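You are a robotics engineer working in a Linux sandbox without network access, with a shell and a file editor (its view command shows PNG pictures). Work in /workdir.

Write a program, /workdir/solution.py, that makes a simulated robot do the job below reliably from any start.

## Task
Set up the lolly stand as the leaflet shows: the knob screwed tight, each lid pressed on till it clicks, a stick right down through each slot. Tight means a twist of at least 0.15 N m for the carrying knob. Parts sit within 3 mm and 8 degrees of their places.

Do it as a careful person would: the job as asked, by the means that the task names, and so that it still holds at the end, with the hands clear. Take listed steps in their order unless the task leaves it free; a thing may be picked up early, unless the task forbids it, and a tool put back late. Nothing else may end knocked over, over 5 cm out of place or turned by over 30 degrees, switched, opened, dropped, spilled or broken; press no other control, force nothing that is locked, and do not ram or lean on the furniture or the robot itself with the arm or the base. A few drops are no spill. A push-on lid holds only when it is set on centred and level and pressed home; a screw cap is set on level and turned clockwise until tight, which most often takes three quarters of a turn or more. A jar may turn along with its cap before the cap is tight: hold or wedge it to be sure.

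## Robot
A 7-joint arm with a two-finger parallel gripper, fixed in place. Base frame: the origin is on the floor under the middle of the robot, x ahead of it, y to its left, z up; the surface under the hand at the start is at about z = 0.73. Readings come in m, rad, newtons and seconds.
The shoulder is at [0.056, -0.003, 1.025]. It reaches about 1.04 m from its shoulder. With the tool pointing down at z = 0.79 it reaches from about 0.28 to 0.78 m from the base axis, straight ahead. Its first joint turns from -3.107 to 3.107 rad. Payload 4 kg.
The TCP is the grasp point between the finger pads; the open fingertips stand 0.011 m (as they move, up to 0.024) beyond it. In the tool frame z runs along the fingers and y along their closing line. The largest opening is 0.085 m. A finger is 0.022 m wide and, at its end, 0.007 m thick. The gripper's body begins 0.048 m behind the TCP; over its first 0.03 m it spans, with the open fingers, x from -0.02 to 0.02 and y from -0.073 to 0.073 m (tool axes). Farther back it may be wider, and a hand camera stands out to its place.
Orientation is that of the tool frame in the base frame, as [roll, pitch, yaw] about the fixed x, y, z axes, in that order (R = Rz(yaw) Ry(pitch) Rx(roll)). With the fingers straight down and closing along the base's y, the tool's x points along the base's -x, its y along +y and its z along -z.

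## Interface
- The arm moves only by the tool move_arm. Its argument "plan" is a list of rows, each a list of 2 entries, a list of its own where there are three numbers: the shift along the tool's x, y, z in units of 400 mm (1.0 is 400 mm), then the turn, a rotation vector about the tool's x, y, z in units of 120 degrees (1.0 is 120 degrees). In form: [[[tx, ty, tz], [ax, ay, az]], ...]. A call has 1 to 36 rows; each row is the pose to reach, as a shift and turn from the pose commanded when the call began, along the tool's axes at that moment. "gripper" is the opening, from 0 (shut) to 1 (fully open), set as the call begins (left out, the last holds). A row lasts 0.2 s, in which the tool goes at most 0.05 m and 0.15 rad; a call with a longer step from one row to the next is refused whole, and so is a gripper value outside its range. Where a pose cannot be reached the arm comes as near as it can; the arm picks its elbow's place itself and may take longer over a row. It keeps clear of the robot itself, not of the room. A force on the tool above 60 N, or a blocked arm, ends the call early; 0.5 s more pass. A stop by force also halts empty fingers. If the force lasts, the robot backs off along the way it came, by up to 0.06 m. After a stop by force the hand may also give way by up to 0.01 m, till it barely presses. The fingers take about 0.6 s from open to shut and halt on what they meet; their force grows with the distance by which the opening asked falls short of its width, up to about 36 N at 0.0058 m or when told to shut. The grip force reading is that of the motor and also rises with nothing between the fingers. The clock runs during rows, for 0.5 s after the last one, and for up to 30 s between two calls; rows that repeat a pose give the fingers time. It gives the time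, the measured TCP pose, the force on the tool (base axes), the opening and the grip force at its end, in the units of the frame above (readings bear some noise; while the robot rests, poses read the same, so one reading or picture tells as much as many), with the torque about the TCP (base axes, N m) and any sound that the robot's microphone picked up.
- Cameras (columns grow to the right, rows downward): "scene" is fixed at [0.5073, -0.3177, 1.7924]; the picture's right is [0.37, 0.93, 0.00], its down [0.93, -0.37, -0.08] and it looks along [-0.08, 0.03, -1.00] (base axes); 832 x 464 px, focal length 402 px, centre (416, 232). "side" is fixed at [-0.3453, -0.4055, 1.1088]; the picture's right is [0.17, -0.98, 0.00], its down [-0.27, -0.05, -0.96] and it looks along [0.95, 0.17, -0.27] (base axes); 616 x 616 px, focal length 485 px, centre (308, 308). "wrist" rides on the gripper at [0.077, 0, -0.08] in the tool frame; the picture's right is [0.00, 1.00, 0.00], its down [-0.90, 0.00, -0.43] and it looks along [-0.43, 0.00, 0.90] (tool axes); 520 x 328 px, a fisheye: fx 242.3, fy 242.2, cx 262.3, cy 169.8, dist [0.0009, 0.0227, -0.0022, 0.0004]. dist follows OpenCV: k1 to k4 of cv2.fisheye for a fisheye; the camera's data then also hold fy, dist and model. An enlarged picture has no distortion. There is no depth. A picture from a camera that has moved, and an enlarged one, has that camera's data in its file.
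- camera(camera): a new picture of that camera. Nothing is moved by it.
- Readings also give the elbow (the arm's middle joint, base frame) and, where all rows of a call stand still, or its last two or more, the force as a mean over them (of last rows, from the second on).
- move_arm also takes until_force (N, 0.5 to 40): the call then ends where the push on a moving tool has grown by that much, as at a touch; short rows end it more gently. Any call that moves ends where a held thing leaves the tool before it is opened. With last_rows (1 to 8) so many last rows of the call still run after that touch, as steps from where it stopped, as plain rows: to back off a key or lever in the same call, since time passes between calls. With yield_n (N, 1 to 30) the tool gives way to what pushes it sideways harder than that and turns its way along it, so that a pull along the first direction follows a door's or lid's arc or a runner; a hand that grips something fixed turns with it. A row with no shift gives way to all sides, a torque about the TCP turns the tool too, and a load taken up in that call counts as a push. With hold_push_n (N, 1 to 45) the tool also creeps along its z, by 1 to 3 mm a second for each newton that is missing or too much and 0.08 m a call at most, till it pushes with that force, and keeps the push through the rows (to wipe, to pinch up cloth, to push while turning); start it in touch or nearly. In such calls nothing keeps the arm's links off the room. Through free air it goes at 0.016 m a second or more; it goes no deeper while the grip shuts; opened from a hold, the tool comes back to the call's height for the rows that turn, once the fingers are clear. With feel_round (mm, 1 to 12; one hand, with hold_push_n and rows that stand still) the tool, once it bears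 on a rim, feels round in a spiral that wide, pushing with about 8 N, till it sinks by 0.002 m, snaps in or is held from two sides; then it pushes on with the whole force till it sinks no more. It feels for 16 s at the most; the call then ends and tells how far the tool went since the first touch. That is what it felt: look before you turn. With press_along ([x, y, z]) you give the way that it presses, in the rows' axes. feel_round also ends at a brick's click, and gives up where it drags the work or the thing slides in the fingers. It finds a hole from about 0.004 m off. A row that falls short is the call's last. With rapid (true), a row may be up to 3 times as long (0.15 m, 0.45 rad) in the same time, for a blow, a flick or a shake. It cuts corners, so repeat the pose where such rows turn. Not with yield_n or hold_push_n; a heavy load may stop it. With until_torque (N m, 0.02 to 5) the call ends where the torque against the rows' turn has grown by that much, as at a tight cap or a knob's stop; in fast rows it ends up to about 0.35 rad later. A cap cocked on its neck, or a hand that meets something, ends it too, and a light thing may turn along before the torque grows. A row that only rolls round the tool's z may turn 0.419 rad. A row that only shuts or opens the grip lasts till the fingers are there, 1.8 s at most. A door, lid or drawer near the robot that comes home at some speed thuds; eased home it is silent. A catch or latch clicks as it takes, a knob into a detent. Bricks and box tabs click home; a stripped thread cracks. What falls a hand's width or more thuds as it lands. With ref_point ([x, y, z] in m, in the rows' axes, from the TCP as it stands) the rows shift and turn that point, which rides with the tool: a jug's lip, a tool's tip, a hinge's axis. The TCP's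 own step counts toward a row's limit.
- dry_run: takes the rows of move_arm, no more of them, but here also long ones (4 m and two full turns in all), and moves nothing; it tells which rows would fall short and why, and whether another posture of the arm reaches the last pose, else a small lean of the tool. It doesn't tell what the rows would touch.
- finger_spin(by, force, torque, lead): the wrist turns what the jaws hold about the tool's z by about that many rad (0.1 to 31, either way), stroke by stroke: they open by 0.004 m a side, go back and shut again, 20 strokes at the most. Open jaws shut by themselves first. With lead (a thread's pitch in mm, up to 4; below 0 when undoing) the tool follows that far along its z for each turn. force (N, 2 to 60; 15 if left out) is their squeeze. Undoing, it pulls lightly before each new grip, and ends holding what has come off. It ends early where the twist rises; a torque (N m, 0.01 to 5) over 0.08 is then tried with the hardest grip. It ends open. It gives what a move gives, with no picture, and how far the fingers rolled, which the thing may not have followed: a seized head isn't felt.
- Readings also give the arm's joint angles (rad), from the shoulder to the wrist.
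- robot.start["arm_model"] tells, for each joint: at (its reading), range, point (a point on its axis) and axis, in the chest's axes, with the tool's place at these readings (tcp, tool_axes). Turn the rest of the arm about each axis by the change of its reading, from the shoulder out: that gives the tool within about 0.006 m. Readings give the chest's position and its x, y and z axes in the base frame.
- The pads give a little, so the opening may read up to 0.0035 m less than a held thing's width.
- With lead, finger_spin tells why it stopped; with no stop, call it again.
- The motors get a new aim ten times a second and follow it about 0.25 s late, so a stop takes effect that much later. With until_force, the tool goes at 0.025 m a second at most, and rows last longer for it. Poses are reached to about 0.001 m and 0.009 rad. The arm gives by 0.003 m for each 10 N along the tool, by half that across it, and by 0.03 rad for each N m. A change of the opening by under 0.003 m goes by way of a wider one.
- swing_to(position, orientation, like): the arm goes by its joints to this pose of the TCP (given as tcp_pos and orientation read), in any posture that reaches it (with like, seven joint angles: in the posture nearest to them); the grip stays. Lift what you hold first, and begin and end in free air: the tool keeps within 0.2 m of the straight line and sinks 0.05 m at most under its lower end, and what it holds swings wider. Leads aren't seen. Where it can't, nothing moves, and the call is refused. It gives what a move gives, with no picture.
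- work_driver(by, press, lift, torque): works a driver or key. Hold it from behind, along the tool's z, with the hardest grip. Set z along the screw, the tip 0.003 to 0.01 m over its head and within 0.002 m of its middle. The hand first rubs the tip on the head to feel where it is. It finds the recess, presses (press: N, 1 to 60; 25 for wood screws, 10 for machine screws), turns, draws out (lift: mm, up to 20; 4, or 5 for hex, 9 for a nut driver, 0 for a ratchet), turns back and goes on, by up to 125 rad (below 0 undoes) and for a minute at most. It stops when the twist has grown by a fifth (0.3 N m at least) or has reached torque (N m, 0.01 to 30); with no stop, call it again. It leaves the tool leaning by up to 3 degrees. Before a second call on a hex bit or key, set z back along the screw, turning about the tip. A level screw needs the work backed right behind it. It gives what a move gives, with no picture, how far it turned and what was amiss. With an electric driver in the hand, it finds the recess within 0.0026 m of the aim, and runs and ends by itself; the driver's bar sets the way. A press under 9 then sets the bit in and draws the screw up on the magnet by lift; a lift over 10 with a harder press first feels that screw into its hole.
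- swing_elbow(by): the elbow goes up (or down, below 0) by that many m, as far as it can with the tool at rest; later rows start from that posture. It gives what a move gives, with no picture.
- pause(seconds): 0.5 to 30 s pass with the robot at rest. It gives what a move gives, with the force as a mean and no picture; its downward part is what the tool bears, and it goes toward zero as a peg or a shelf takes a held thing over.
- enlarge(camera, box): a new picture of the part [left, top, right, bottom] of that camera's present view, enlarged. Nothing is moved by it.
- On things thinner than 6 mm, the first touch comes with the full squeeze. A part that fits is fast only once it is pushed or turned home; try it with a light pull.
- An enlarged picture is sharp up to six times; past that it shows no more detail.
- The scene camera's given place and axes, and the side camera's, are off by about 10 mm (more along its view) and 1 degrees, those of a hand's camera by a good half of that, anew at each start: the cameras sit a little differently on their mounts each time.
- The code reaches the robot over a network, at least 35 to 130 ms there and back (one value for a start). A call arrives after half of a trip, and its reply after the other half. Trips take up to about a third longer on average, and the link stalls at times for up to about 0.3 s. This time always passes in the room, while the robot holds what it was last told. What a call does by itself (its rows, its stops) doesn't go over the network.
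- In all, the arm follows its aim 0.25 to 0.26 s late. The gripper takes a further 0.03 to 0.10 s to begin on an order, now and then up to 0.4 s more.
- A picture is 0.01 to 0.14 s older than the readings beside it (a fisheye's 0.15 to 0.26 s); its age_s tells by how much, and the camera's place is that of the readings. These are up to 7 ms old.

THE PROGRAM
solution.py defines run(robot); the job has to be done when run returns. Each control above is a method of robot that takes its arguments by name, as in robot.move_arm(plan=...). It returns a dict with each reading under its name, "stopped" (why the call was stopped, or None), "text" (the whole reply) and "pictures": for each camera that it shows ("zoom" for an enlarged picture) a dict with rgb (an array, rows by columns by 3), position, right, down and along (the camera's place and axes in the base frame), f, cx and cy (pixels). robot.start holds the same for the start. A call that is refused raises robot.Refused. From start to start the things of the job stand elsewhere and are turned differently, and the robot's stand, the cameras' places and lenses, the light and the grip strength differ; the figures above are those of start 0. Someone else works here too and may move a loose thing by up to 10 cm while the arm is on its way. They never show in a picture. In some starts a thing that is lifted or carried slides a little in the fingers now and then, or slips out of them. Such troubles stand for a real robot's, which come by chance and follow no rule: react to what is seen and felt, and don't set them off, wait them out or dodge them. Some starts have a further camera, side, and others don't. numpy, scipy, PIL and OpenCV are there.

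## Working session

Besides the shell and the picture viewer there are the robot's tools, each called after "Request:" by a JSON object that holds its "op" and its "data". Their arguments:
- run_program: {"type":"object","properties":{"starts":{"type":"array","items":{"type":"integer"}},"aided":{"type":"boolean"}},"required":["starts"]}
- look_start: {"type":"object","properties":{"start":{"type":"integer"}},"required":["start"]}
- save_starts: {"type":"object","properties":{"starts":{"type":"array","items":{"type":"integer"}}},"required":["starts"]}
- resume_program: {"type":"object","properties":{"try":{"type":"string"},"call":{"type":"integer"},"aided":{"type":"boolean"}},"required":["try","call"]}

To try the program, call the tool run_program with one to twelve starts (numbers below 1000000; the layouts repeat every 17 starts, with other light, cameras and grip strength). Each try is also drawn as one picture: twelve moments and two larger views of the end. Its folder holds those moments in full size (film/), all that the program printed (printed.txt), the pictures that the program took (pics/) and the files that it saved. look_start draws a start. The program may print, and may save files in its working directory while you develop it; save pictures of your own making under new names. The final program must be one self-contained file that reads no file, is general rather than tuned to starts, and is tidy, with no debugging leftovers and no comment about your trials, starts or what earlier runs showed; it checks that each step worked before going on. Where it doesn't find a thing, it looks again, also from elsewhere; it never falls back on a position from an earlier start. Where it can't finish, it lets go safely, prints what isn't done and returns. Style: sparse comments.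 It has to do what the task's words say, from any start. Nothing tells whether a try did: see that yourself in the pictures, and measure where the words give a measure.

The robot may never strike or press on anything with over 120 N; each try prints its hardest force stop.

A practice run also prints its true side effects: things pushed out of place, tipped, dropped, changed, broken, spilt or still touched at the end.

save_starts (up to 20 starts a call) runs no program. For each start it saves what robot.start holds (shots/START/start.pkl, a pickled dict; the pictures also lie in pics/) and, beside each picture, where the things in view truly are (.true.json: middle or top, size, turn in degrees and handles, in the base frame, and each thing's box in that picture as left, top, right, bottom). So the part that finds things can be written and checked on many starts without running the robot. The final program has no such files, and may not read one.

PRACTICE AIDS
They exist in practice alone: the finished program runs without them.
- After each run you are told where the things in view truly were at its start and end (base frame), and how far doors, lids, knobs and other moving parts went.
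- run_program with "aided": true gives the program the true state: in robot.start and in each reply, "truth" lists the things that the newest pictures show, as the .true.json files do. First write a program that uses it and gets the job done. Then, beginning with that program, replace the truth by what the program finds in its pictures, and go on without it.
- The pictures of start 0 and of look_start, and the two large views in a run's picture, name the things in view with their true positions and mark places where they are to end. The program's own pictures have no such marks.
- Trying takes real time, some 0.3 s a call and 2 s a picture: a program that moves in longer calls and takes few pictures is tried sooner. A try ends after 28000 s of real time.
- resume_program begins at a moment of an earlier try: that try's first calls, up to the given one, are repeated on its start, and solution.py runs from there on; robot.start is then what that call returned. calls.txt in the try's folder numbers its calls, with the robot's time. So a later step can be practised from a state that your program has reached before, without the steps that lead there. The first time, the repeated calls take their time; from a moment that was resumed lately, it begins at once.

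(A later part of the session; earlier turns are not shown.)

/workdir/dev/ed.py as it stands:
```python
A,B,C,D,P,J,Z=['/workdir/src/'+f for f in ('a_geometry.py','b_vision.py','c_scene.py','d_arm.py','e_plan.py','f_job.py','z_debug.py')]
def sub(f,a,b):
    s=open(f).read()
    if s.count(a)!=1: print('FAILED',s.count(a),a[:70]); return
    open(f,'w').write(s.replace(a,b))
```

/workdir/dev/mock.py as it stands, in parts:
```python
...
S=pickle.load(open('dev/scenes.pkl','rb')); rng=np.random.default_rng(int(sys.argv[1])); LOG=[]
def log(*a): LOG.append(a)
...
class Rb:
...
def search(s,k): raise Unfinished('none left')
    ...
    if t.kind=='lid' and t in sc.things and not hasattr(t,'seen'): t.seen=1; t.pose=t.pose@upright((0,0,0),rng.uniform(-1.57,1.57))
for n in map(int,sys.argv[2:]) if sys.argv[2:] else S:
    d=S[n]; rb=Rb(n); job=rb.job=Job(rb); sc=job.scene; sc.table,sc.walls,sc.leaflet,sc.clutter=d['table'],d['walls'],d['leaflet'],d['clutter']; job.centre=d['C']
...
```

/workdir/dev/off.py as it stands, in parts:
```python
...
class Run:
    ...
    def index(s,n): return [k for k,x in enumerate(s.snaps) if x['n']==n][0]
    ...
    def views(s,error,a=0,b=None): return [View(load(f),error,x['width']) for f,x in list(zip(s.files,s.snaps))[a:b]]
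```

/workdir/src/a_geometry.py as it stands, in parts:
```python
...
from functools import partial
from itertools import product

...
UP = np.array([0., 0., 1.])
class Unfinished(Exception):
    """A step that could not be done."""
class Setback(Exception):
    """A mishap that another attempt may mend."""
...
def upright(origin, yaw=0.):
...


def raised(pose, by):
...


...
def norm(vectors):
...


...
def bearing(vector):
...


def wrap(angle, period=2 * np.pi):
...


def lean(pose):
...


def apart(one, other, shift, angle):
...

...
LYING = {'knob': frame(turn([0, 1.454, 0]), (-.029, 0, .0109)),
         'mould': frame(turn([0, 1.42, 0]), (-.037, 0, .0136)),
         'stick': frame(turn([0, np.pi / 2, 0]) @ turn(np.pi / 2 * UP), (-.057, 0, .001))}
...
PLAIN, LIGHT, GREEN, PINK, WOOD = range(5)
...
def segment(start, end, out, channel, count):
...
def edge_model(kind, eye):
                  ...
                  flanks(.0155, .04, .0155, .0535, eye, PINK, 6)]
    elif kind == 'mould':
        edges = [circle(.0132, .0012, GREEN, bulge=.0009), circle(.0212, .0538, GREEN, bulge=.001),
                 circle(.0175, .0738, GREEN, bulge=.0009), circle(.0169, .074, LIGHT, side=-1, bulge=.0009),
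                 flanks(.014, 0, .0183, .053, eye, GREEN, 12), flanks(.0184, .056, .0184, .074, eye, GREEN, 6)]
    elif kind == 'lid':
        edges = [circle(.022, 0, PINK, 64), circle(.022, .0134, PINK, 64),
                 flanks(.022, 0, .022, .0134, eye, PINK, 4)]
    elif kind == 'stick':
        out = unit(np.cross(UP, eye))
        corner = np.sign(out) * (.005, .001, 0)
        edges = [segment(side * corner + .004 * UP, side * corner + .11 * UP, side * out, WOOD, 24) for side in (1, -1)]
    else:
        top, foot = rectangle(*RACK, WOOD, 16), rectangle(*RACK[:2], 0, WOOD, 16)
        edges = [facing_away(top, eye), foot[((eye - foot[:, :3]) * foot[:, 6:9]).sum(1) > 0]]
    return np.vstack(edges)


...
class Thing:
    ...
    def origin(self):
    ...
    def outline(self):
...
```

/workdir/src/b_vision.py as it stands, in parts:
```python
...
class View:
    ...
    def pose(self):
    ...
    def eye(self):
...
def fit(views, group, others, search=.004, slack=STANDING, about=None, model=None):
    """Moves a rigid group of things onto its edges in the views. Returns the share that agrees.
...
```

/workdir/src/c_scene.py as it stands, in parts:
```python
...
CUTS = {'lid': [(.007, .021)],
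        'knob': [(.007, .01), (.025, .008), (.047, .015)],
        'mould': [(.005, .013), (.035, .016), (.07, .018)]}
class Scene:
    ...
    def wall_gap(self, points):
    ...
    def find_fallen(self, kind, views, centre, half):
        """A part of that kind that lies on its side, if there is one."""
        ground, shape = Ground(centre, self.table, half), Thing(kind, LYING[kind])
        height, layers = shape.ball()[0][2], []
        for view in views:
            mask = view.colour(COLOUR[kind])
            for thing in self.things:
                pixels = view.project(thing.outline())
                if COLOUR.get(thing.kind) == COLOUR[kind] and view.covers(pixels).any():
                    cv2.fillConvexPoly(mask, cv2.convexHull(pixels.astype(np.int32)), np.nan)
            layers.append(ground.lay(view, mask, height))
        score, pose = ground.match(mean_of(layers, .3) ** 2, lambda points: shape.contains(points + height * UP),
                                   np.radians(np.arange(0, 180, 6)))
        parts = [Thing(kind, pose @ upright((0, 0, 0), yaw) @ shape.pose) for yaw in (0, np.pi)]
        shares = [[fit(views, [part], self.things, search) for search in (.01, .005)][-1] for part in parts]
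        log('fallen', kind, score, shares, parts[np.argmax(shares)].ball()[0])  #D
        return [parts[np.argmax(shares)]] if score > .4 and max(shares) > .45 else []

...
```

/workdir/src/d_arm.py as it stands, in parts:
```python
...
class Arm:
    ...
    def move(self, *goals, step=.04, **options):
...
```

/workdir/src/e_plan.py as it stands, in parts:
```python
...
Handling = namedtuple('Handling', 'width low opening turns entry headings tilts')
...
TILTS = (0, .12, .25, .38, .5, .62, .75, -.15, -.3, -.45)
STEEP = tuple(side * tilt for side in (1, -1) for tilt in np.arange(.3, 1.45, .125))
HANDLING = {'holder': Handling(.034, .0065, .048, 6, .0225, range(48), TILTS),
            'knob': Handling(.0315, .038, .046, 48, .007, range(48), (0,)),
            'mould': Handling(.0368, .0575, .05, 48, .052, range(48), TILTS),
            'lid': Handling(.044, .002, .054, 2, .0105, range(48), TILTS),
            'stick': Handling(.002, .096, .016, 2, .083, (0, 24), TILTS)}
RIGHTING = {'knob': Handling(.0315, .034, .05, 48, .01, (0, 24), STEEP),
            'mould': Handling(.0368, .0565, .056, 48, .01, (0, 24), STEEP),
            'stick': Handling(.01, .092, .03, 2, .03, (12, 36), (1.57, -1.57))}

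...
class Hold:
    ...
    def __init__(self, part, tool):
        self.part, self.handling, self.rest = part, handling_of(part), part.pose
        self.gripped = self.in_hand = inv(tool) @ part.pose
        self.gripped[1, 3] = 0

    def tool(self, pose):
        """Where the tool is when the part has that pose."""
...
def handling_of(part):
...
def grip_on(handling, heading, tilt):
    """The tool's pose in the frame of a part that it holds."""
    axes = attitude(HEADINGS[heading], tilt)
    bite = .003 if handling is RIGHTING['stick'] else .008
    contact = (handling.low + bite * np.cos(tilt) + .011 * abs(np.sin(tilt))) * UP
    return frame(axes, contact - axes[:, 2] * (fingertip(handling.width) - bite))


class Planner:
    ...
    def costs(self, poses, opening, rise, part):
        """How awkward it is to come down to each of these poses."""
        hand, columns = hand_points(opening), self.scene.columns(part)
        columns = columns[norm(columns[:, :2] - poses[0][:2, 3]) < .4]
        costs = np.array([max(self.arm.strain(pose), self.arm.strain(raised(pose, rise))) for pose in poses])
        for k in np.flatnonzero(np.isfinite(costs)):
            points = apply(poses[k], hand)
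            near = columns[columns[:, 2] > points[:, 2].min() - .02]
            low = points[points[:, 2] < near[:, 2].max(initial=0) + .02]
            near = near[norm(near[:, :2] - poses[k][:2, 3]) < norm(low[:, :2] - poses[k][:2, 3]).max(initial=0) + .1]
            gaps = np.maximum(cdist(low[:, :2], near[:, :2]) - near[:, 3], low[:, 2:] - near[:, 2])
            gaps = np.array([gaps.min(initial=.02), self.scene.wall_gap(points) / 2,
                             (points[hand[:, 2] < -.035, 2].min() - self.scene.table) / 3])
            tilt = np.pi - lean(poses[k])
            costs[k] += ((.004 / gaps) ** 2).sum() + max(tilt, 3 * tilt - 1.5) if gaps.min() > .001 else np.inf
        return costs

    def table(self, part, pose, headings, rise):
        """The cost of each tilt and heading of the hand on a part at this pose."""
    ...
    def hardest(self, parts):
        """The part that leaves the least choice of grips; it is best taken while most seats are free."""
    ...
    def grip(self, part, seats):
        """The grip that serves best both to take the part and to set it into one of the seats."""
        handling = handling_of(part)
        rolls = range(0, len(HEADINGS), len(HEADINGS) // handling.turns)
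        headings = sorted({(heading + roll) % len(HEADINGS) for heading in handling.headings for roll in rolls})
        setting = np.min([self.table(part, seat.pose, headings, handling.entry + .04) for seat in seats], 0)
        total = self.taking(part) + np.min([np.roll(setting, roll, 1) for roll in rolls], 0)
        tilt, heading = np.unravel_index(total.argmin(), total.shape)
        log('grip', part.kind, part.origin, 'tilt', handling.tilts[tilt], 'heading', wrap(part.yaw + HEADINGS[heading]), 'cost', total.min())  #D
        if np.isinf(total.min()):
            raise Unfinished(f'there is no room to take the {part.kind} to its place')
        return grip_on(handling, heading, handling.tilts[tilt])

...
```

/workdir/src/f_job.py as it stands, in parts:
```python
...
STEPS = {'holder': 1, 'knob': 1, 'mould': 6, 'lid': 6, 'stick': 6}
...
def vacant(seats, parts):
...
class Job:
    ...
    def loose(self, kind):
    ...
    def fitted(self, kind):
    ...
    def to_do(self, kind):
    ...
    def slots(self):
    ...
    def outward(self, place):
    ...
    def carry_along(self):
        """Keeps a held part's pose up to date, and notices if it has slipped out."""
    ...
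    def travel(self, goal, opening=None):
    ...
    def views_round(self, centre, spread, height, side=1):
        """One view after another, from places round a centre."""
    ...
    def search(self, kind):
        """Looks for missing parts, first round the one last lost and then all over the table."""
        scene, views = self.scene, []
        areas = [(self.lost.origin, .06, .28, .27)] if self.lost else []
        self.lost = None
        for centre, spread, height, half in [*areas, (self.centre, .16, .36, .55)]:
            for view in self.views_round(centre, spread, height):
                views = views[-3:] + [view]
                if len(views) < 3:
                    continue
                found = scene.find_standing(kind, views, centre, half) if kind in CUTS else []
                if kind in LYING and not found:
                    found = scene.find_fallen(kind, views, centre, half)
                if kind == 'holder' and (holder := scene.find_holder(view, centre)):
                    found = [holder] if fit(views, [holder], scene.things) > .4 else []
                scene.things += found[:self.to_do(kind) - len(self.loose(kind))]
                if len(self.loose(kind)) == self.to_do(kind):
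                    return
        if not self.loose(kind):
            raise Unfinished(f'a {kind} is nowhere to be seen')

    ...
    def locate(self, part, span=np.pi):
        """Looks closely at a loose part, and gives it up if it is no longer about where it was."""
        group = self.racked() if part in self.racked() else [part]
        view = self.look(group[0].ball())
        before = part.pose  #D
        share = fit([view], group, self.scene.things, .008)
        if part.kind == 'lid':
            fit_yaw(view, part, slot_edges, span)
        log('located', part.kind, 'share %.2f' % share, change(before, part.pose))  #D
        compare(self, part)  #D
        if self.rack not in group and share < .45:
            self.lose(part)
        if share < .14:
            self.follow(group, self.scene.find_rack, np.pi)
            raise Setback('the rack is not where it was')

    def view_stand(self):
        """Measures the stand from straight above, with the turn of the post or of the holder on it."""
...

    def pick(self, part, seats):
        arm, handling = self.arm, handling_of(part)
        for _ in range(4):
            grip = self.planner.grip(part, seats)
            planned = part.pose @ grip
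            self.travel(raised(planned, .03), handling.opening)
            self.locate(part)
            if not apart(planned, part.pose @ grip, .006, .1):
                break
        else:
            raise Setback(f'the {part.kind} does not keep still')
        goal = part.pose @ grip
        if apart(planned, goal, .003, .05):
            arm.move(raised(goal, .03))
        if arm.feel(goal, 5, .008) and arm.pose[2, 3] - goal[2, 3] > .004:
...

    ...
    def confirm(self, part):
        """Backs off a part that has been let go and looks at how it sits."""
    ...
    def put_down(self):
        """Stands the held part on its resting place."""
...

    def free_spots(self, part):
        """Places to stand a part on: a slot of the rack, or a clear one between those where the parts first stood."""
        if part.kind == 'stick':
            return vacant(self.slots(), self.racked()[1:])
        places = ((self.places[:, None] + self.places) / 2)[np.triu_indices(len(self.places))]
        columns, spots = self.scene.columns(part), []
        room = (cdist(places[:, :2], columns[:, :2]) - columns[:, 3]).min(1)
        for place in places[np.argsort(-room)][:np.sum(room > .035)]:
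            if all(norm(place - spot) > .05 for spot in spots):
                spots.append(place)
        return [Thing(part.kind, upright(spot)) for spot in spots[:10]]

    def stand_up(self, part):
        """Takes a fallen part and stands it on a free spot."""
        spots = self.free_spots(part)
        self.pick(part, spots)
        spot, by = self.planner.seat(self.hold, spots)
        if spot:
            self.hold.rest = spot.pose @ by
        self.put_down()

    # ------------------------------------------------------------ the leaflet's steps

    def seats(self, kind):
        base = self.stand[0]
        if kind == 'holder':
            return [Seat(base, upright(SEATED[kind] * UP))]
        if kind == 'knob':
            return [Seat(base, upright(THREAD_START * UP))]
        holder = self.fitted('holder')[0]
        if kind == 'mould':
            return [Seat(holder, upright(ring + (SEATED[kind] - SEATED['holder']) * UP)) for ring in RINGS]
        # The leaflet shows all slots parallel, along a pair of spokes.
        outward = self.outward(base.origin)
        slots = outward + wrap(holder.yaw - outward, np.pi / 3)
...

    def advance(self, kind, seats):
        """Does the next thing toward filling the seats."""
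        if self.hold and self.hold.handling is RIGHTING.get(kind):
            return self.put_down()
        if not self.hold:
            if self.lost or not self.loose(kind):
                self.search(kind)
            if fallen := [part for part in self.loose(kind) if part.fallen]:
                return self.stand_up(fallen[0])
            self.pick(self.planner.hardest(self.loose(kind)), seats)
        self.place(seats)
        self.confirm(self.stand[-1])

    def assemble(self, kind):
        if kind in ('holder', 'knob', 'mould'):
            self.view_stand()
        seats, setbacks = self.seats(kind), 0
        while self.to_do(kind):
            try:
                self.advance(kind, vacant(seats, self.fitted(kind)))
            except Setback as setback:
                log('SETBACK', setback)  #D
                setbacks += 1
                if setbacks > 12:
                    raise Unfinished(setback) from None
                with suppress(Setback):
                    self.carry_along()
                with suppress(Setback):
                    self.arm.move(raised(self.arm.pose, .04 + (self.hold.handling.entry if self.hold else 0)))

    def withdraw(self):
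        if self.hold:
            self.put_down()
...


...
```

Request:
{"op": "run_program", "data": {"starts": [57,46,56,58,59,60], "aided": true}}

```text
start 57: the program ran to its end; ended at 493 s after 179 calls; force stops 0; side effects: none; picture: runs/016_start57/film.png
truly, at the start (base frame, m): lolly stand base middle [0.628, 0.327, 0.777], turned -3.0 degrees; ring holder middle [0.731, 0.553, 0.741], turned -60.0 degrees; lolly mould middle [0.364, 0.24, 0.767], turned 130.0 degrees; lolly stick middle [0.751, 0.18, 0.795], turned -9.0 degrees; lolly mould middle [0.628, -0.026, 0.767], turned 92.0 degrees; lolly stick middle [0.747, 0.148, 0.795], turned -9.0 degrees; lolly mould middle [0.55, 0.114, 0.767], turned -121.0 degrees; lolly stick middle [0.741, 0.114, 0.795], turned -9.0 degrees; lolly mould middle [0.442, 0.294, 0.767], turned 36.0 degrees; lolly stick middle [0.737, 0.085, 0.795], turned -9.0 degrees; lolly mould middle [0.805, -0.074, 0.767], turned 87.0 degrees; lolly stick middle [0.732, 0.051, 0.795], turned -9.0 degrees; lolly mould middle [0.648, 0.144, 0.767], turned -57.0 degrees; lolly stick middle [0.728, 0.022, 0.795], turned -9.0 degrees; carrying knob middle [0.372, 0.348, 0.759], turned -175.0 degrees; mould lid middle [0.344, 0.57, 0.741], turned -22.0 degrees
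truly, at the end (base frame, m): lolly stand base middle [0.627, 0.326, 0.777], turned -4.0 degrees; ring holder middle [0.627, 0.326, 0.798], turned -64.0 degrees; lolly mould middle [0.364, 0.24, 0.767], turned 130.0 degrees; lolly stick middle [0.751, 0.18, 0.795], turned -9.0 degrees; lolly mould middle [0.628, -0.026, 0.767], turned 92.0 degrees; lolly stick middle [0.747, 0.148, 0.795], turned -9.0 degrees; lolly mould middle [0.55, 0.114, 0.767], turned -121.0 degrees; lolly stick middle [0.741, 0.114, 0.795], turned -9.0 degrees; lolly mould middle [0.442, 0.294, 0.767], turned 36.0 degrees; lolly stick middle [0.737, 0.085, 0.795], turned -9.0 degrees; lolly mould middle [0.834, -0.092, 0.749], turned 57.0 degrees; lolly stick middle [0.732, 0.051, 0.795], turned -9.0 degrees; lolly mould middle [0.648, 0.144, 0.767], turned -57.0 degrees; lolly stick middle [0.728, 0.022, 0.795], turned -9.0 degrees; carrying knob middle [0.627, 0.326, 0.838], turned -86.0 degrees; mould lid middle [0.344, 0.57, 0.741], turned -22.0 degrees
Stopped: there is no room to take the mould to its place.
Not fitted: 6 x mould, 6 x lid, 6 x stick.

start 46: the program ran to its end; ended at 152 s after 82 calls; force stops 0; side effects: none; picture: runs/016_start46/film.png
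truly, at the start (base frame, m): lolly stand base middle [0.589, -0.411, 0.777], turned -139.0 degrees; ring holder middle [0.827, -0.345, 0.741], turned -109.0 degrees; lolly mould middle [0.417, -0.752, 0.767], turned 49.0 degrees; lolly stick middle [0.425, -0.532, 0.795], turned -33.0 degrees; lolly mould middle [0.456, -0.312, 0.767], turned 112.0 degrees; lolly stick middle [0.408, -0.559, 0.795], turned -33.0 degrees; lolly mould middle [0.254, -0.426, 0.767], turned 0.0 degrees; lolly stick middle [0.389, -0.587, 0.795], turned -33.0 degrees; lolly mould middle [0.572, -0.605, 0.767], turned -65.0 degrees; lolly stick middle [0.373, -0.612, 0.795], turned -33.0 degrees; lolly mould middle [0.392, -0.462, 0.767], turned -61.0 degrees; lolly stick middle [0.354, -0.641, 0.795], turned -33.0 degrees; lolly mould middle [0.221, -0.55, 0.767], turned 81.0 degrees; lolly stick middle [0.337, -0.666, 0.795], turned -33.0 degrees; carrying knob middle [0.493, -0.23, 0.759], turned -124.0 degrees; mould lid middle [0.623, -0.104, 0.741], turned -95.0 degrees
truly, at the end (base frame, m): lolly stand base middle [0.589, -0.411, 0.777], turned -139.0 degrees; ring holder middle [0.589, -0.41, 0.798], turned -138.0 degrees; lolly mould middle [0.417, -0.752, 0.767], turned 49.0 degrees; lolly stick middle [0.425, -0.532, 0.795], turned -33.0 degrees; lolly mould middle [0.456, -0.312, 0.767], turned 112.0 degrees; lolly stick middle [0.408, -0.559, 0.795], turned -33.0 degrees; lolly mould middle [0.254, -0.426, 0.767], turned 0.0 degrees; lolly stick middle [0.389, -0.587, 0.795], turned -33.0 degrees; lolly mould middle [0.572, -0.605, 0.767], turned -65.0 degrees; lolly stick middle [0.373, -0.612, 0.795], turned -33.0 degrees; lolly mould middle [0.392, -0.462,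 0.767], turned -61.0 degrees; lolly stick middle [0.354, -0.641, 0.795], turned -33.0 degrees; lolly mould middle [0.221, -0.55, 0.767], turned 81.0 degrees; lolly stick middle [0.337, -0.666, 0.795], turned -33.0 degrees; carrying knob middle [0.503, -0.289, 0.745], turned -112.0 degrees; mould lid middle [0.623, -0.104, 0.741], turned -95.0 degrees
Stopped: there is no room to take the knob to its place.
Not fitted: 1 x knob, 6 x mould, 6 x lid, 6 x stick.

start 56: the program ran to its end; ended at 246 s after 133 calls; force stops 0; side effects: none; picture: runs/016_start56/film.png
truly, at the start (base frame, m): lolly stand base middle [0.635, 0.009, 0.777], turned -9.0 degrees; ring holder middle [0.727, 0.246, 0.741], turned -57.0 degrees; lolly mould middle [0.582, -0.136, 0.767], turned -55.0 degrees; lolly stick middle [0.713, -0.169, 0.795], turned 1.0 degrees; lolly mould middle [0.407, -0.216, 0.767], turned 11.0 degrees; lolly stick middle [0.713, -0.201, 0.795], turned 1.0 degrees; lolly mould middle [0.521, -0.226, 0.767], turned -104.0 degrees; lolly stick middle [0.714, -0.235, 0.795], turned 1.0 degrees; lolly mould middle [0.469, 0.026, 0.767], turned 171.0 degrees; lolly stick middle [0.715, -0.265, 0.795], turned 1.0 degrees; lolly mould middle [0.844, -0.305, 0.767], turned 105.0 degrees; lolly stick middle [0.715, -0.299, 0.795], turned 1.0 degrees; lolly mould middle [0.388, -0.075, 0.767], turned -165.0 degrees; lolly stick middle [0.716, -0.329, 0.795], turned 1.0 degrees; carrying knob middle [0.401, 0.033, 0.759], turned -171.0 degrees; mould lid middle [0.321, 0.234, 0.741], turned -159.0 degrees
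truly, at the end (base frame, m): lolly stand base middle [0.635, 0.009, 0.777], turned -9.0 degrees; ring holder middle [0.635, 0.009, 0.798], turned -70.0 degrees; lolly mould middle [0.582, -0.136, 0.767], turned -55.0 degrees; lolly stick middle [0.713, -0.169, 0.795], turned 1.0 degrees; lolly mould middle [0.407, -0.216, 0.767], turned 11.0 degrees; lolly stick middle [0.713, -0.201, 0.795], turned 1.0 degrees; lolly mould middle [0.521, -0.226, 0.767], turned -104.0 degrees; lolly stick middle [0.714, -0.235, 0.795], turned 1.0 degrees; lolly mould middle [0.469, 0.026, 0.767], turned 171.0 degrees; lolly stick middle [0.715, -0.265, 0.795], turned 1.0 degrees; lolly mould middle [0.844, -0.305, 0.767], turned 105.0 degrees; lolly stick middle [0.715, -0.299, 0.795], turned 1.0 degrees; lolly mould middle [0.388, -0.075, 0.767], turned -165.0 degrees; lolly stick middle [0.716, -0.329, 0.795], turned 1.0 degrees; carrying knob middle [0.493, 0.162, 0.744], turned -19.0 degrees; mould lid middle [0.321, 0.234, 0.741], turned -159.0 degrees
Stopped: there is no room to take the knob to its place.
Not fitted: 1 x knob, 6 x mould, 6 x lid, 6 x stick.

start 58: the program ran to its end; ended at 126 s after 80 calls; force stops 0; side effects: none; picture: runs/016_start58/film.png
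truly, at the start (base frame, m): lolly stand base middle [0.682, 0.216, 0.777], turned -96.0 degrees; ring holder middle [0.73, 0.448, 0.741], turned -59.0 degrees; lolly mould middle [0.556, 0.093, 0.767], turned 172.0 degrees; lolly stick middle [0.725, 0.061, 0.795], turned 0.0 degrees; lolly mould middle [0.651, 0.03, 0.767], turned 115.0 degrees; lolly stick middle [0.725, 0.029, 0.795], turned 0.0 degrees; lolly mould middle [0.453, 0.129, 0.767], turned 177.0 degrees; lolly stick middle [0.725, -0.005, 0.795], turned 0.0 degrees; lolly mould middle [0.421, 0.259, 0.767], turned 118.0 degrees; lolly stick middle [0.725, -0.035, 0.795], turned 0.0 degrees; lolly mould middle [0.548, -0.09, 0.767], turned -75.0 degrees; lolly stick middle [0.725, -0.069, 0.795], turned 0.0 degrees; lolly mould middle [0.632, -0.081, 0.767], turned -119.0 degrees; lolly stick middle [0.725, -0.099, 0.795], turned 0.0 degrees; carrying knob middle [0.497, 0.25, 0.759], turned -175.0 degrees; mould lid middle [0.378, 0.509, 0.741], turned -31.0 degrees
truly, at the end (base frame, m): lolly stand base middle [0.682, 0.216, 0.777], turned -96.0 degrees; ring holder middle [0.682, 0.216, 0.798], turned -98.0 degrees; lolly mould middle [0.556, 0.093, 0.767], turned 172.0 degrees; lolly stick middle [0.725, 0.061, 0.795], turned 0.0 degrees; lolly mould middle [0.651, 0.03, 0.767], turned 115.0 degrees; lolly stick middle [0.725, 0.029, 0.795], turned 0.0 degrees; lolly mould middle [0.453, 0.129, 0.767], turned 177.0 degrees; lolly stick middle [0.725, -0.005, 0.795], turned 0.0 degrees; lolly mould middle [0.421, 0.259, 0.767], turned 118.0 degrees; lolly stick middle [0.725, -0.035, 0.795], turned 0.0 degrees; lolly mould middle [0.548, -0.09, 0.767], turned -75.0 degrees; lolly stick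 middle [0.725, -0.069, 0.795], turned 0.0 degrees; lolly mould middle [0.632, -0.081, 0.767], turned -119.0 degrees; lolly stick middle [0.725, -0.099, 0.795], turned 0.0 degrees; carrying knob middle [0.609, 0.271, 0.745], turned -22.0 degrees; mould lid middle [0.378, 0.509, 0.741], turned -31.0 degrees
Stopped: there is no room to take the knob to its place.
Not fitted: 1 x knob, 6 x mould, 6 x lid, 6 x stick.

start 59: the program ran to its end; ended at 226 s after 124 calls; force stops 0; side effects: none; picture: runs/016_start59/film.png
truly, at the start (base frame, m): lolly stand base middle [0.558, 0.154, 0.777], turned 161.0 degrees; ring holder middle [0.732, 0.396, 0.741], turned -57.0 degrees; lolly mould middle [0.347, 0.093, 0.767], turned 65.0 degrees; lolly stick middle [0.698, -0.014, 0.795], turned 7.0 degrees; lolly mould middle [0.407, 0.236, 0.767], turned -1.0 degrees; lolly stick middle [0.701, -0.046, 0.795], turned 7.0 degrees; lolly mould middle [0.614, -0.09, 0.767], turned -2.0 degrees; lolly stick middle [0.706, -0.08, 0.795], turned 7.0 degrees; lolly mould middle [0.699, 0.157, 0.767], turned 20.0 degrees; lolly stick middle [0.709, -0.109, 0.795], turned 7.0 degrees; lolly mould middle [0.435, -0.068, 0.767], turned 34.0 degrees; lolly stick middle [0.713, -0.143, 0.795], turned 7.0 degrees; lolly mould middle [0.523, -0.107, 0.767], turned -80.0 degrees; lolly stick middle [0.717, -0.173, 0.795], turned 7.0 degrees; carrying knob middle [0.349, 0.269, 0.759], turned 78.0 degrees; mould lid middle [0.336, 0.357, 0.741], turned 87.0 degrees
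truly, at the end (base frame, m): lolly stand base middle [0.558, 0.154, 0.777], turned 161.0 degrees; ring holder middle [0.557, 0.154, 0.798], turned -80.0 degrees; lolly mould middle [0.347, 0.093, 0.767], turned 65.0 degrees; lolly stick middle [0.698, -0.014, 0.795], turned 7.0 degrees; lolly mould middle [0.407, 0.236, 0.767], turned -1.0 degrees; lolly stick middle [0.701, -0.046, 0.795], turned 7.0 degrees; lolly mould middle [0.614, -0.09, 0.767], turned -2.0 degrees; lolly stick middle [0.706, -0.08, 0.795], turned 7.0 degrees; lolly mould middle [0.699, 0.157, 0.767], turned 20.0 degrees; lolly stick middle [0.709, -0.109, 0.795], turned 7.0 degrees; lolly mould middle [0.435, -0.068, 0.767], turned 34.0 degrees; lolly stick middle [0.713, -0.143, 0.795], turned 7.0 degrees; lolly mould middle [0.523, -0.107, 0.767], turned -80.0 degrees; lolly stick middle [0.717, -0.173, 0.795], turned 7.0 degrees; carrying knob middle [0.735, 0.395, 0.759], turned 170.0 degrees; mould lid middle [0.336, 0.357, 0.741], turned 87.0 degrees
Stopped: there is no room to take the knob to its place.
Not fitted: 1 x knob, 6 x mould, 6 x lid, 6 x stick.

start 60: the program ran to its end; ended at 523 s after 188 calls; force stops 0; side effects: none; picture: runs/016_start60/film.png
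truly, at the start (base frame, m): lolly stand base middle [0.613, 0.173, 0.777], turned -85.0 degrees; ring holder middle [0.729, 0.394, 0.741], turned -59.0 degrees; lolly mould middle [0.569, 0.012, 0.767], turned 44.0 degrees; lolly stick middle [0.661, 0.054, 0.795], turned 3.0 degrees; lolly mould middle [0.419, -0.066, 0.767], turned -133.0 degrees; lolly stick middle [0.663, 0.022, 0.795], turned 3.0 degrees; lolly mould middle [0.821, -0.168, 0.767], turned -59.0 degrees; lolly stick middle [0.665, -0.012, 0.795], turned 3.0 degrees; lolly mould middle [0.741, 0.154, 0.767], turned -78.0 degrees; lolly stick middle [0.666, -0.041, 0.795], turned 3.0 degrees; lolly mould middle [0.436, 0.097, 0.767], turned 115.0 degrees; lolly stick middle [0.668, -0.076, 0.795], turned 3.0 degrees; lolly mould middle [0.611, -0.18, 0.767], turned 12.0 degrees; lolly stick middle [0.67, -0.105, 0.795], turned 3.0 degrees; carrying knob middle [0.512, 0.326, 0.759], turned -93.0 degrees; mould lid middle [0.279, 0.409, 0.741], turned 83.0 degrees
truly, at the end (base frame, m): lolly stand base middle [0.613, 0.172, 0.777], turned -86.0 degrees; ring holder middle [0.613, 0.173, 0.798], turned -87.0 degrees; lolly mould middle [0.569, 0.012, 0.767], turned 44.0 degrees; lolly stick middle [0.661, 0.054, 0.795], turned 3.0 degrees; lolly mould middle [0.419, -0.066, 0.767], turned -133.0 degrees; lolly stick middle [0.663, 0.022, 0.795], turned 3.0 degrees; lolly mould middle [0.813, -0.223, 0.749], turned -11.0 degrees; lolly stick middle [0.665, -0.012, 0.795], turned 3.0 degrees; lolly mould middle [0.741, 0.154, 0.767], turned -78.0 degrees; lolly stick middle [0.666, -0.041, 0.795], turned 3.0 degrees; lolly mould middle [0.436, 0.097, 0.767], turned 115.0 degrees; lolly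 stick middle [0.668, -0.076, 0.795], turned 3.0 degrees; lolly mould middle [0.611, -0.18, 0.767], turned 12.0 degrees; lolly stick middle [0.67, -0.105, 0.795], turned 3.0 degrees; carrying knob middle [0.613, 0.172, 0.838], turned -84.0 degrees; mould lid middle [0.279, 0.409, 0.741], turned 83.0 degrees
Stopped: there is no room to take the mould to its place.
Not fitted: 6 x mould, 6 x lid, 6 x stick.
```

```bash
cd /workdir; for s in 46 56 57 58 59 60; do echo "== $s"; grep -E "swing|DROPPED|fallen|grip (knob|mould)|not closed|met some|keep still|between|Trace" runs/016_start$s/debug.txt | sed -E 's/  */ /g; s/(\.[0-9]{2})[0-9]{4,}/\1/g; s/F \[.*j \[/j [/' | cut -c1-150 | tail -14; done
```

```text
== 46
 1 7.8 . swing [-0.08, 0.3, 0, 1.536, 0, 1.3, 3.22] [ 0.4592 -0.0347 1.0796] d [0. 0. 0.] j [-0.6 0.3 -0.6 1.5 0.2 1.4 3.1] 
 34 80.9 DROPPED [ 0.8266 -0.3452 0.731 ] []
 64 120.3 grip knob [ 0.4927 -0.23 0.731 ] tilt 0 heading -1.0472 cost 0.3333
 74 134.1 DROPPED [ 0.4932 -0.23 0.731 ] [([0.503, -0.289, 0.745], 83)]
 81 143.1 fallen knob 0.9575 [0.68, 0.27] [ 0.5027 -0.2894 0.7452]
 81 143.1 grip knob [ 0.5296 -0.2997 0.7419] tilt 0.3 heading 2.7743 cost inf
== 56
 1 8.2 . swing [-0.15, 0.3, 0, 1.524, 0, 1.3, 3.29] [ 0.4556 -0.0629 1.0833] d [0. 0. 0.] j [-0.8 0.3 -0.9 1.5 0.2 1.5 3.1] 
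 35 82.2 DROPPED [0.7278 0.2462 0.7295] []
 63 119.7 grip knob [0.4017 0.0328 0.7295] tilt 0 heading 0.1309 cost 0.1001
 73 132.7 DROPPED [0.4012 0.0334 0.7295] [([0.409, 0.016, 0.745], 83)]
 80 141.3 fallen knob 0.8809 [0.23, 0.65] [0.41 0.0152 0.7438]
 80 141.3 grip knob [0.4103 0.044 0.7404] tilt 1.05 heading -1.582 cost 3.1509
 94 177.1 grip knob [0.6489 0.1977 0.7295] tilt 0 heading 0.2618 cost 0.103
103 190.0 fallen knob 0.8828 [0.27, 0.65] [0.6753 0.1871 0.7438]
103 190.0 grip knob [0.7025 0.1967 0.7404] tilt -0.8 heading 0.3392 cost 2.4873
115 216.1 grip knob [0.4765 0.1137 0.7295] tilt 0 heading 0.6545 cost 0.1083
125 230.5 DROPPED [0.4777 0.1124 0.7295] [([0.493, 0.162, 0.744], 83)]
132 239.2 fallen knob 0.7794 [0.55, 0.23] [0.4947 0.1608 0.7438]
132 239.2 grip knob [0.481 0.1354 0.7404] tilt 0.3 heading 1.0759 cost inf
== 57
106 175.2 grip knob [0.371 0.348 0.7313] tilt 0 heading 0.2618 cost 0.2077
143 416.0 grip mould [ 0.8041 -0.0753 0.7313] tilt 0.25 heading -0.1309 cost 0.8411
153 432.6 DROPPED [ 0.804 -0.0739 0.7313] [([0.834, -0.092, 0.749], 81)]
160 441.0 fallen mould 0.9304 [0.20, 0.34] [ 0.8342 -0.092 0.7506]
162 444.6 fallen mould 0.9336 [0.17, 0.37] [ 0.8334 -0.0918 0.7506]
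164 448.1 fallen mould 0.9272 [0.15, 0.39] [ 0.8336 -0.0918 0.7506]
166 452.0 fallen mould 0.9293 [0.13, 0.35] [ 0.8336 -0.092 0.7506]
168 455.7 fallen mould 0.9276 [0.15, 0.36] [ 0.8335 -0.0919 0.7506]
170 459.3 fallen mould 0.9131 [0.22, 0.34] [ 0.834 -0.0922 0.7506]
172 465.9 fallen mould 0.859 [0.18, 0.31] [ 0.8338 -0.0922 0.7506]
174 471.5 fallen mould 0.5764 [0.36, 0.3] [ 0.8343 -0.0928 0.7506]
176 477.6 fallen mould 0.5764 [0.36, 0.3] [ 0.8343 -0.0928 0.7506]
178 483.5 fallen mould 0.8537 [0.17, 0.47] [ 0.8344 -0.0934 0.7506]
178 483.5 grip mould [ 0.807 -0.0684 0.7449] tilt 0.3 heading -0.7387 cost inf
== 58
 32 60.6 DROPPED [0.7294 0.4483 0.7317] [([0.729, 0.445, 0.741], 0)]
 62 97.5 grip knob [0.4964 0.2497 0.7317] tilt 0 heading 0.5236 cost 0.2151
 72 109.8 DROPPED [0.4965 0.2506 0.7318] [([0.609, 0.271, 0.745], 83)]
 79 118.2 fallen knob 0.9 [0.7, 0.31] [0.6094 0.271 0.746 ]
 79 118.2 grip knob [0.5953 0.2459 0.7426] tilt 0.3 heading 1.0585 cost inf
== 59
 33 73.4 DROPPED [0.7314 0.395 0.7314] [([0.727, 0.392, 0.741], 0)]
 63 113.7 grip knob [0.3489 0.2698 0.7314] tilt 0 heading 0.0 cost 0.1287
 73 127.1 DROPPED [0.3484 0.2694 0.7314] [([0.216, 0.37, 0.744], 83)]
 80 136.5 fallen knob 0.8716 [0.28, 0.88] [0.2162 0.3694 0.7456]
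 80 136.5 grip knob [0.1928 0.3862 0.7423] tilt -0.675 heading 2.5179 cost 6.8795
 93 169.1 grip knob [0.3925 0.397 0.7314] tilt 0 heading 0.7854 cost 0.113
104 185.8 DROPPED [0.3908 0.3986 0.7314] [([0.379, 0.414, 0.745], 83)]
111 194.1 fallen knob 0.9579 [0.68, 0.24] [0.378 0.4136 0.7456]
111 194.1 grip knob [0.3939 0.3896 0.7423] tilt 1.3 heading 2.1547 cost 3.6502
123 224.3 grip knob [0.7317 0.3946 0.7314] tilt 0 heading 0.0 cost inf
== 60
163 454.7 fallen mould 0.9282 [0.19, 0.35] [ 0.814 -0.2227 0.7498]
165 458.3 fallen mould 0.9284 [0.20, 0.32] [ 0.8139 -0.2227 0.7498]
167 462.0 fallen mould 0.9266 [0.18, 0.38] [ 0.814 -0.2228 0.7498]
169 465.5 fallen mould 0.9317 [0.21, 0.41] [ 0.8135 -0.2233 0.7498]
171 469.3 fallen mould 0.9298 [0.21, 0.40] [ 0.8137 -0.2234 0.7498]
173 472.6 fallen mould 0.931 [0.18, 0.40] [ 0.8136 -0.2234 0.7498]
175 479.4 fallen mould 0.8887 [0.23, 0.09] [ 0.8113 -0.2253 0.7498]
177 485.3 fallen mould 0.7209 [0.10, 0.07] [ 0.8166 -0.2508 0.7498]
179 491.4 fallen mould 0.6515 [0.13, 0.19] [1.0176 0.2495 0.7498]
181 497.5 fallen mould 0.8609 [0.26, 0.37] [ 0.8146 -0.2272 0.7498]
183 503.3 fallen mould 0.8609 [0.26, 0.37] [ 0.8146 -0.2272 0.7498]
185 509.4 fallen mould 0.8609 [0.26, 0.37] [ 0.8146 -0.2272 0.7498]
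187 515.0 fallen mould 0.8881 [0.23, 0.45] [ 0.8139 -0.2273 0.7498]
187 515.0 grip mould [ 0.805 -0.1913 0.7442] tilt 0.3 heading -1.3288 cost inf
```

```bash
cd /workdir && python - <<'E'
exec(open('dev/ed.py').read())
sub(P,'''STEEP = tuple(side * tilt for side in (1, -1) for tilt in np.arange(.3, 1.45, .125))
''','''STEEP = tuple(side * tilt for side in (1, -1) for tilt in np.arange(.37, 1.95, .15))
FROM_ABOVE = (44, 46, 0, 2, 4, 20, 22, 24, 26, 28)
''')
sub(P,'''RIGHTING = {'knob': Handling(.0315, .034, .05, 48, .01, (0, 24), STEEP),
            'mould': Handling(.0368, .0565, .056, 48, .01, (0, 24), STEEP),
            'stick': Handling(.01, .092, .03, 2, .03, (12, 36), (1.57, -1.57))}''','''RIGHTING = {'knob': Handling(.0315, .034, .046, 24, .01, FROM_ABOVE, STEEP),
            'mould': Handling(.0368, .0585, .054, 24, .01, FROM_ABOVE, STEEP),
            'stick': Handling(.01, .094, .024, 2, .083, (12, 36), STEEP)}''')
sub(P,'''    bite = .003 if handling is RIGHTING['stick'] else .008
    contact = (handling.low + bite * np.cos(tilt) + .011 * abs(np.sin(tilt))) * UP
''','''    # A flat stick is pinched with the pads' lowest edge on the table.
    bite = (.0025 - .011 * abs(np.cos(tilt))) / abs(np.sin(tilt)) if handling is RIGHTING['stick'] else .008
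    contact = (handling.low + bite * abs(np.cos(tilt)) + .011 * abs(np.sin(tilt))) * UP
''')
sub(P,'''        self.gripped[1, 3] = 0
''','''        self.gripped[1, 3] = 0
        self.parking = False
''')
sub(P,'''            gaps = np.array([gaps.min(initial=.02), self.scene.wall_gap(points) / 2,
                             (points[hand[:, 2] < -.035, 2].min() - self.scene.table) / 3])
            tilt = np.pi - lean(poses[k])
            costs[k] += ((.004 / gaps) ** 2).sum() + max(tilt, 3 * tilt - 1.5) if gaps.min() > .001 else np.inf
''','''            heights = points[:, 2] - self.scene.table
            gaps = np.array([gaps.min(initial=.02), self.scene.wall_gap(points) / 2, heights[hand[:, 2] < -.035].min() / 3])
            tilt = np.pi - lean(poses[k])
            costs[k] += ((.004 / gaps) ** 2).sum() + max(tilt, 3 * tilt - 1.5) + 300 * max(.002 - heights.min(), 0)
            if gaps.min() < .001 or heights.min() < -.002:
                costs[k] = np.inf
''')
sub(P,'''        """The grip that serves best both to take the part and to set it into one of the seats."""''','''        """The grip that serves best both to take the part and to set it into one of the seats, if any does."""''')
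sub(P,'''        if np.isinf(total.min()):
            raise Unfinished(f'there is no room to take the {part.kind} to its place')
        return grip_on(handling, heading, handling.tilts[tilt])''','''        return grip_on(handling, heading, handling.tilts[tilt]) if np.isfinite(total.min()) else None''')
sub(P,"        columns = columns[norm(columns[:, :2] - poses[0][:2, 3]) < .4]\n","")
sub(A,'''side * out, WOOD, 24) for side in (1, -1)]
''','''side * out, WOOD, 24) for side in (1, -1)]
        if abs(eye[1]) > abs(eye[0]):
            edges += [segment(np.array([-.002, 0, z]), np.array([.002, 0, z]), side * UP, WOOD, 4)
                      for z, side in ((0, -1), (.114, 1))]
''')
sub(C,'''        shares = [[fit(views, [part], self.things, search) for search in (.01, .005)][-1] for part in parts]
''','''        if kind == 'stick':
            parts = [max(parts, key=lambda part: norm(part.origin))]
        shares = [[fit(views, [part], self.things, search) for search in (.01, .005)][-1] for part in parts]
''')
sub(C,"if score > .4 and max(shares) > .45 else []","if score > .45 and max(shares) > .3 else []")
s=open(J).read()
a=s.index("    def free_spots(self, part):"); b=s.index("    # ------------------------------------------------------------ the leaflet's steps")
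s=s[:a]+'''    def free_spots(self, part):
        """Clear places in easy reach, between those where the parts first stood."""
        places = ((self.places[:, None] + self.places) / 2)[np.triu_indices(len(self.places))]
        places = places[abs(norm((places - self.arm.shoulder)[:, :2]) - .47) < .15]
        columns, spots = self.scene.columns(part), []
        room = (cdist(places[:, :2], columns[:, :2]) - columns[:, 3]).min(1)
        for place in places[np.argsort(-room)][:np.sum(room >= min(room.max(), .05))]:
            if all(norm(place - spot) > .05 for spot in spots):
                spots.append(place)
        return spots[:6]

    def destinations(self, part, seats):
        """Where a part may be taken, best first: to a seat, to stand on a free spot, or to lie there more handily."""
        if part.kind == 'stick' or not part.fallen:
            yield seats
        spots = self.free_spots(part)
        if part.kind in CUTS:
            yield [Thing(part.kind, upright(spot)) for spot in spots]
        if part.fallen:
            yield [Thing(part.kind, upright(spot, self.outward(spot) + yaw) @ LYING[part.kind])
                   for spot in spots[:3] for yaw in (2.5, np.pi, -2.5)]

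    def take(self, part, seats):
        for places in self.destinations(part, seats):
            if (grip := self.planner.grip(part, places)) is not None:
                break
        else:
            raise Unfinished(f'there is no room to take the {part.kind} to its place')
        self.pick(part, grip, places)
        if places is not seats:
            place, by = self.planner.seat(self.hold, places)
            self.hold.parking, self.hold.rest = True, place.pose @ by if place else part.pose

'''+s[b:]
a=s.index("    def advance(self, kind, seats):"); b=s.index("    def withdraw(self):")
s=s[:a]+'''    def advance(self, kind, seats):
        """Does the next thing toward filling the seats."""
        if not self.hold:
            if self.lost or not self.loose(kind):
                self.search(kind)
            fallen = [part for part in self.loose(kind) if part.fallen]
            self.take(self.planner.hardest(fallen or self.loose(kind)), seats)
        if self.hold.parking:
            self.put_down()
        else:
            self.place(seats)
            self.confirm(self.stand[-1])

    def assemble(self, kind):
        if kind in ('holder', 'knob', 'mould'):
            self.view_stand()
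        seats, trouble = self.seats(kind), f'the {kind} cannot be brought to its place'
        for _ in range(STEPS[kind] + 16):
            try:
                self.advance(kind, vacant(seats, self.fitted(kind)))
            except Setback as setback:
                log('SETBACK', setback)  #D
                trouble = str(setback)
                with suppress(Setback):
                    self.carry_along()
                with suppress(Setback):
                    self.arm.move(raised(self.arm.pose, .04 + (self.hold.handling.entry if self.hold else 0)))
            if not self.to_do(kind):
                return
        raise Unfinished(trouble)

'''+s[b:]
open(J,'w').write(s)
sub(J,'''    def pick(self, part, seats):
        arm, handling = self.arm, handling_of(part)
        for _ in range(4):
            grip = self.planner.grip(part, seats)
            planned = part.pose @ grip
            self.travel(raised(planned, .03), handling.opening)
            self.locate(part)
            if not apart(planned, part.pose @ grip, .006, .1):
                break
        else:
''','''    def pick(self, part, grip, places):
        arm, handling = self.arm, handling_of(part)
        for _ in range(4):
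            planned = part.pose @ grip
            self.travel(raised(planned, .03), handling.opening)
            self.locate(part)
            if not apart(planned, part.pose @ grip, .006, .1):
                break
            if (grip := self.planner.grip(part, places)) is None:
                raise Setback(f'the {part.kind} cannot be taken as it lies')
        else:
''')
sub(J,"            for view in self.views_round(centre, spread, height):\n                views = views[-3:] + [view]\n                if len(views) < 3:\n                    continue\n                found","            for view in islice(self.views_round(centre, spread, height), count):\n                views = views[-3:] + [view]\n                if len(views) < 3:\n                    continue\n                found")
sub(J,"areas = [(self.lost.origin, .06, .28, .27)]","areas = [(self.lost.origin, .06, .28, .3, 5)]")
sub(J,"for centre, spread, height, half in [*areas, (self.centre, .16, .36, .55)]:","for centre, spread, height, half, count in [*areas, (self.centre, .16, .36, .6, 8)]:")
sub(J,"        if self.rack not in group and share < .45:","        if self.rack not in group and share < (.3 if part.fallen else .45):")
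sub(A,"from itertools import product","from itertools import islice, product")
E
cat > dev/mock2.py <<'E'
src=open('/workdir/dev/mock.py').read(); exec(src[:src.index("for n in map(int")])
kind=sys.argv[2]
for n in S:
  d=S[n]
  for rep in range(int(sys.argv[3])):
    rb=Rb(n); job=rb.job=Job(rb); sc=job.scene; sc.table,sc.walls,sc.leaflet,sc.clutter=d['table'],d['walls'],d['leaflet'],d['clutter']; job.centre=d['C']
    sc.things=[Thing(k,p) for k,p in d['things']]; job.places=np.array([t.origin for t in sc.things]); job.stand,(job.rack,)=job.loose('base'),job.loose('rack'); sc.things+=job.slots()
    done=int(rng.integers(0,STEPS[kind]))
    for k in STEPS:
        seats=job.seats(k); seats=[seats[i] for i in rng.permutation(len(seats))]
        for t,seat in list(zip(job.loose(k),seats))[:done if k==kind else 6]: t.pose=seat.pose; job.stand.append(t)
        if k==kind: break
    if not job.loose(kind) or not vacant(seats,job.fitted(kind)): continue
    part=job.loose(kind)[rng.integers(len(job.loose(kind)))]; src_=part.origin.copy()
    while 1:
        part.pose=upright([*(src_[:2]+rng.normal(0,.05,2)),sc.table],rng.uniform(-3.14,3.14))@LYING[kind]; c=sc.columns(part); c=c[c[:,2]<sc.table+.13]; mine=part.columns()
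        if (cdist(mine[:,:2],c[:,:2])-c[:,3]-mine[:,3:]).min()>0 and sc.wall_gap(part.outline())>.02: break
    dist=norm((part.origin-job.arm.shoulder)[:2]); top=np.degrees(wrap(bearing(part.pose[:3,2])-job.outward(part.origin))); gap=(cdist(mine[:,:2],c[:,:2])-c[:,3]-mine[:,3:]).min()
    rb.kind=kind; LOG.clear(); t0=time.time(); out=''; HW=HANDLING[kind].width
    orig=Rb.move_arm
    def mv(plan,gripper=None,**k):
        r=orig(rb,plan,gripper,**k)
        if gripper==0: rb.w=r['width']=handling_of(part).width
        return r
    rb.move_arm=mv
    try:
        for k in range(5):
            job.advance(kind,vacant(seats,job.fitted(kind)))
            if not part.fallen and kind!='stick' or part in job.stand: out+=' OK'; break
        else: out+=' LOOP'
    except (Unfinished,Setback) as e: out+=f' [{e}]'
    print(kind,n,f'd {dist:.2f} top {top:.0f} gap {gap:.3f} {time.time()-t0:.0f}s',' '.join(f'{l[4]:.2f}/{l[8]:.1f}' for l in LOG if l[0]=='grip'),out,flush=True)
E
(python dev/mock2.py 0 knob 2 > /tmp/a.txt 2>&1 ; python dev/mock2.py 0 stick 1 >> /tmp/a.txt 2>&1) & (python dev/mock2.py 1 mould 2 > /tmp/b.txt 2>&1; python dev/mock2.py 1 stick 1 >> /tmp/b.txt 2>&1); wait; cat /tmp/a.txt /tmp/b.txt | grep -v OK | cut -c1-140; cat /tmp/a.txt /tmp/b.txt | grep OK | awk '{print $1, NF-10}' | sort | uniq -c
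```

```text
knob 3 d 0.41 top 48 gap 0.020 7s 0.37/inf 0.37/inf  [there is no room to take the knob to its place]
knob 7 d 0.54 top -87 gap 0.008 9s 0.37/inf 0.37/inf  [there is no room to take the knob to its place]
knob 11 d 0.32 top 77 gap 0.021 8s 0.37/inf 0.37/inf  [there is no room to take the knob to its place]
knob 12 d 0.51 top 109 gap 0.001 13s 0.37/inf 0.37/inf  [there is no room to take the knob to its place]
stick 1 d 0.76 top -109 gap 0.001 1s 0.37/inf 0.37/inf  [there is no room to take the stick to its place]
stick 2 d 0.80 top 81 gap 0.006 0s 0.37/inf 0.37/inf  [there is no room to take the stick to its place]
stick 5 d 0.74 top -74 gap 0.009 0s 0.37/inf 0.37/inf  [there is no room to take the stick to its place]
stick 6 d 0.77 top 132 gap 0.004 1s 0.37/inf 0.37/inf  [there is no room to take the stick to its place]
stick 7 d 0.71 top -87 gap 0.002 0s 0.37/inf 0.37/inf  [there is no room to take the stick to its place]
stick 10 d 0.64 top 101 gap 0.030 2s 0.37/inf -1.57/3.8 0.37/inf -1.57/2.0 0.37/inf -1.57/2.0 0.37/inf -1.57/2.0 0.37/inf -1.57/2.0  LOOP
stick 12 d 0.60 top 37 gap 0.010 0s 0.37/inf 0.37/inf  [there is no room to take the stick to its place]
mould 1 d 0.71 top 131 gap 0.012 9s 0.37/inf 0.37/inf  [there is no room to take the mould to its place]
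mould 5 d 0.82 top -132 gap 0.001 11s 0.37/inf 0.37/inf  [there is no room to take the mould to its place]
stick 1 d 0.77 top -108 gap 0.016 1s 0.37/inf 0.37/inf  [there is no room to take the stick to its place]
stick 3 d 0.79 top -162 gap 0.013 0s 0.37/inf 0.37/inf  [there is no room to take the stick to its place]
stick 5 d 0.62 top 14 gap 0.010 0s 0.37/inf 0.37/inf  [there is no room to take the stick to its place]
stick 7 d 0.54 top 69 gap 0.026 2s 0.37/inf -1.72/2.5 0.37/inf -1.57/1.9 0.37/inf -1.57/1.9 0.37/inf -1.57/1.9 0.37/inf -1.57/1.9  LOOP
stick 9 d 0.64 top -91 gap 0.008 0s 0.37/inf 0.37/inf  [there is no room to take the stick to its place]
stick 12 d 0.63 top -6 gap 0.002 0s 0.37/inf 0.37/inf  [there is no room to take the stick to its place]
     19 knob 1
      1 knob 3
     22 mould 1
      6 stick 1
      3 stick 3
```

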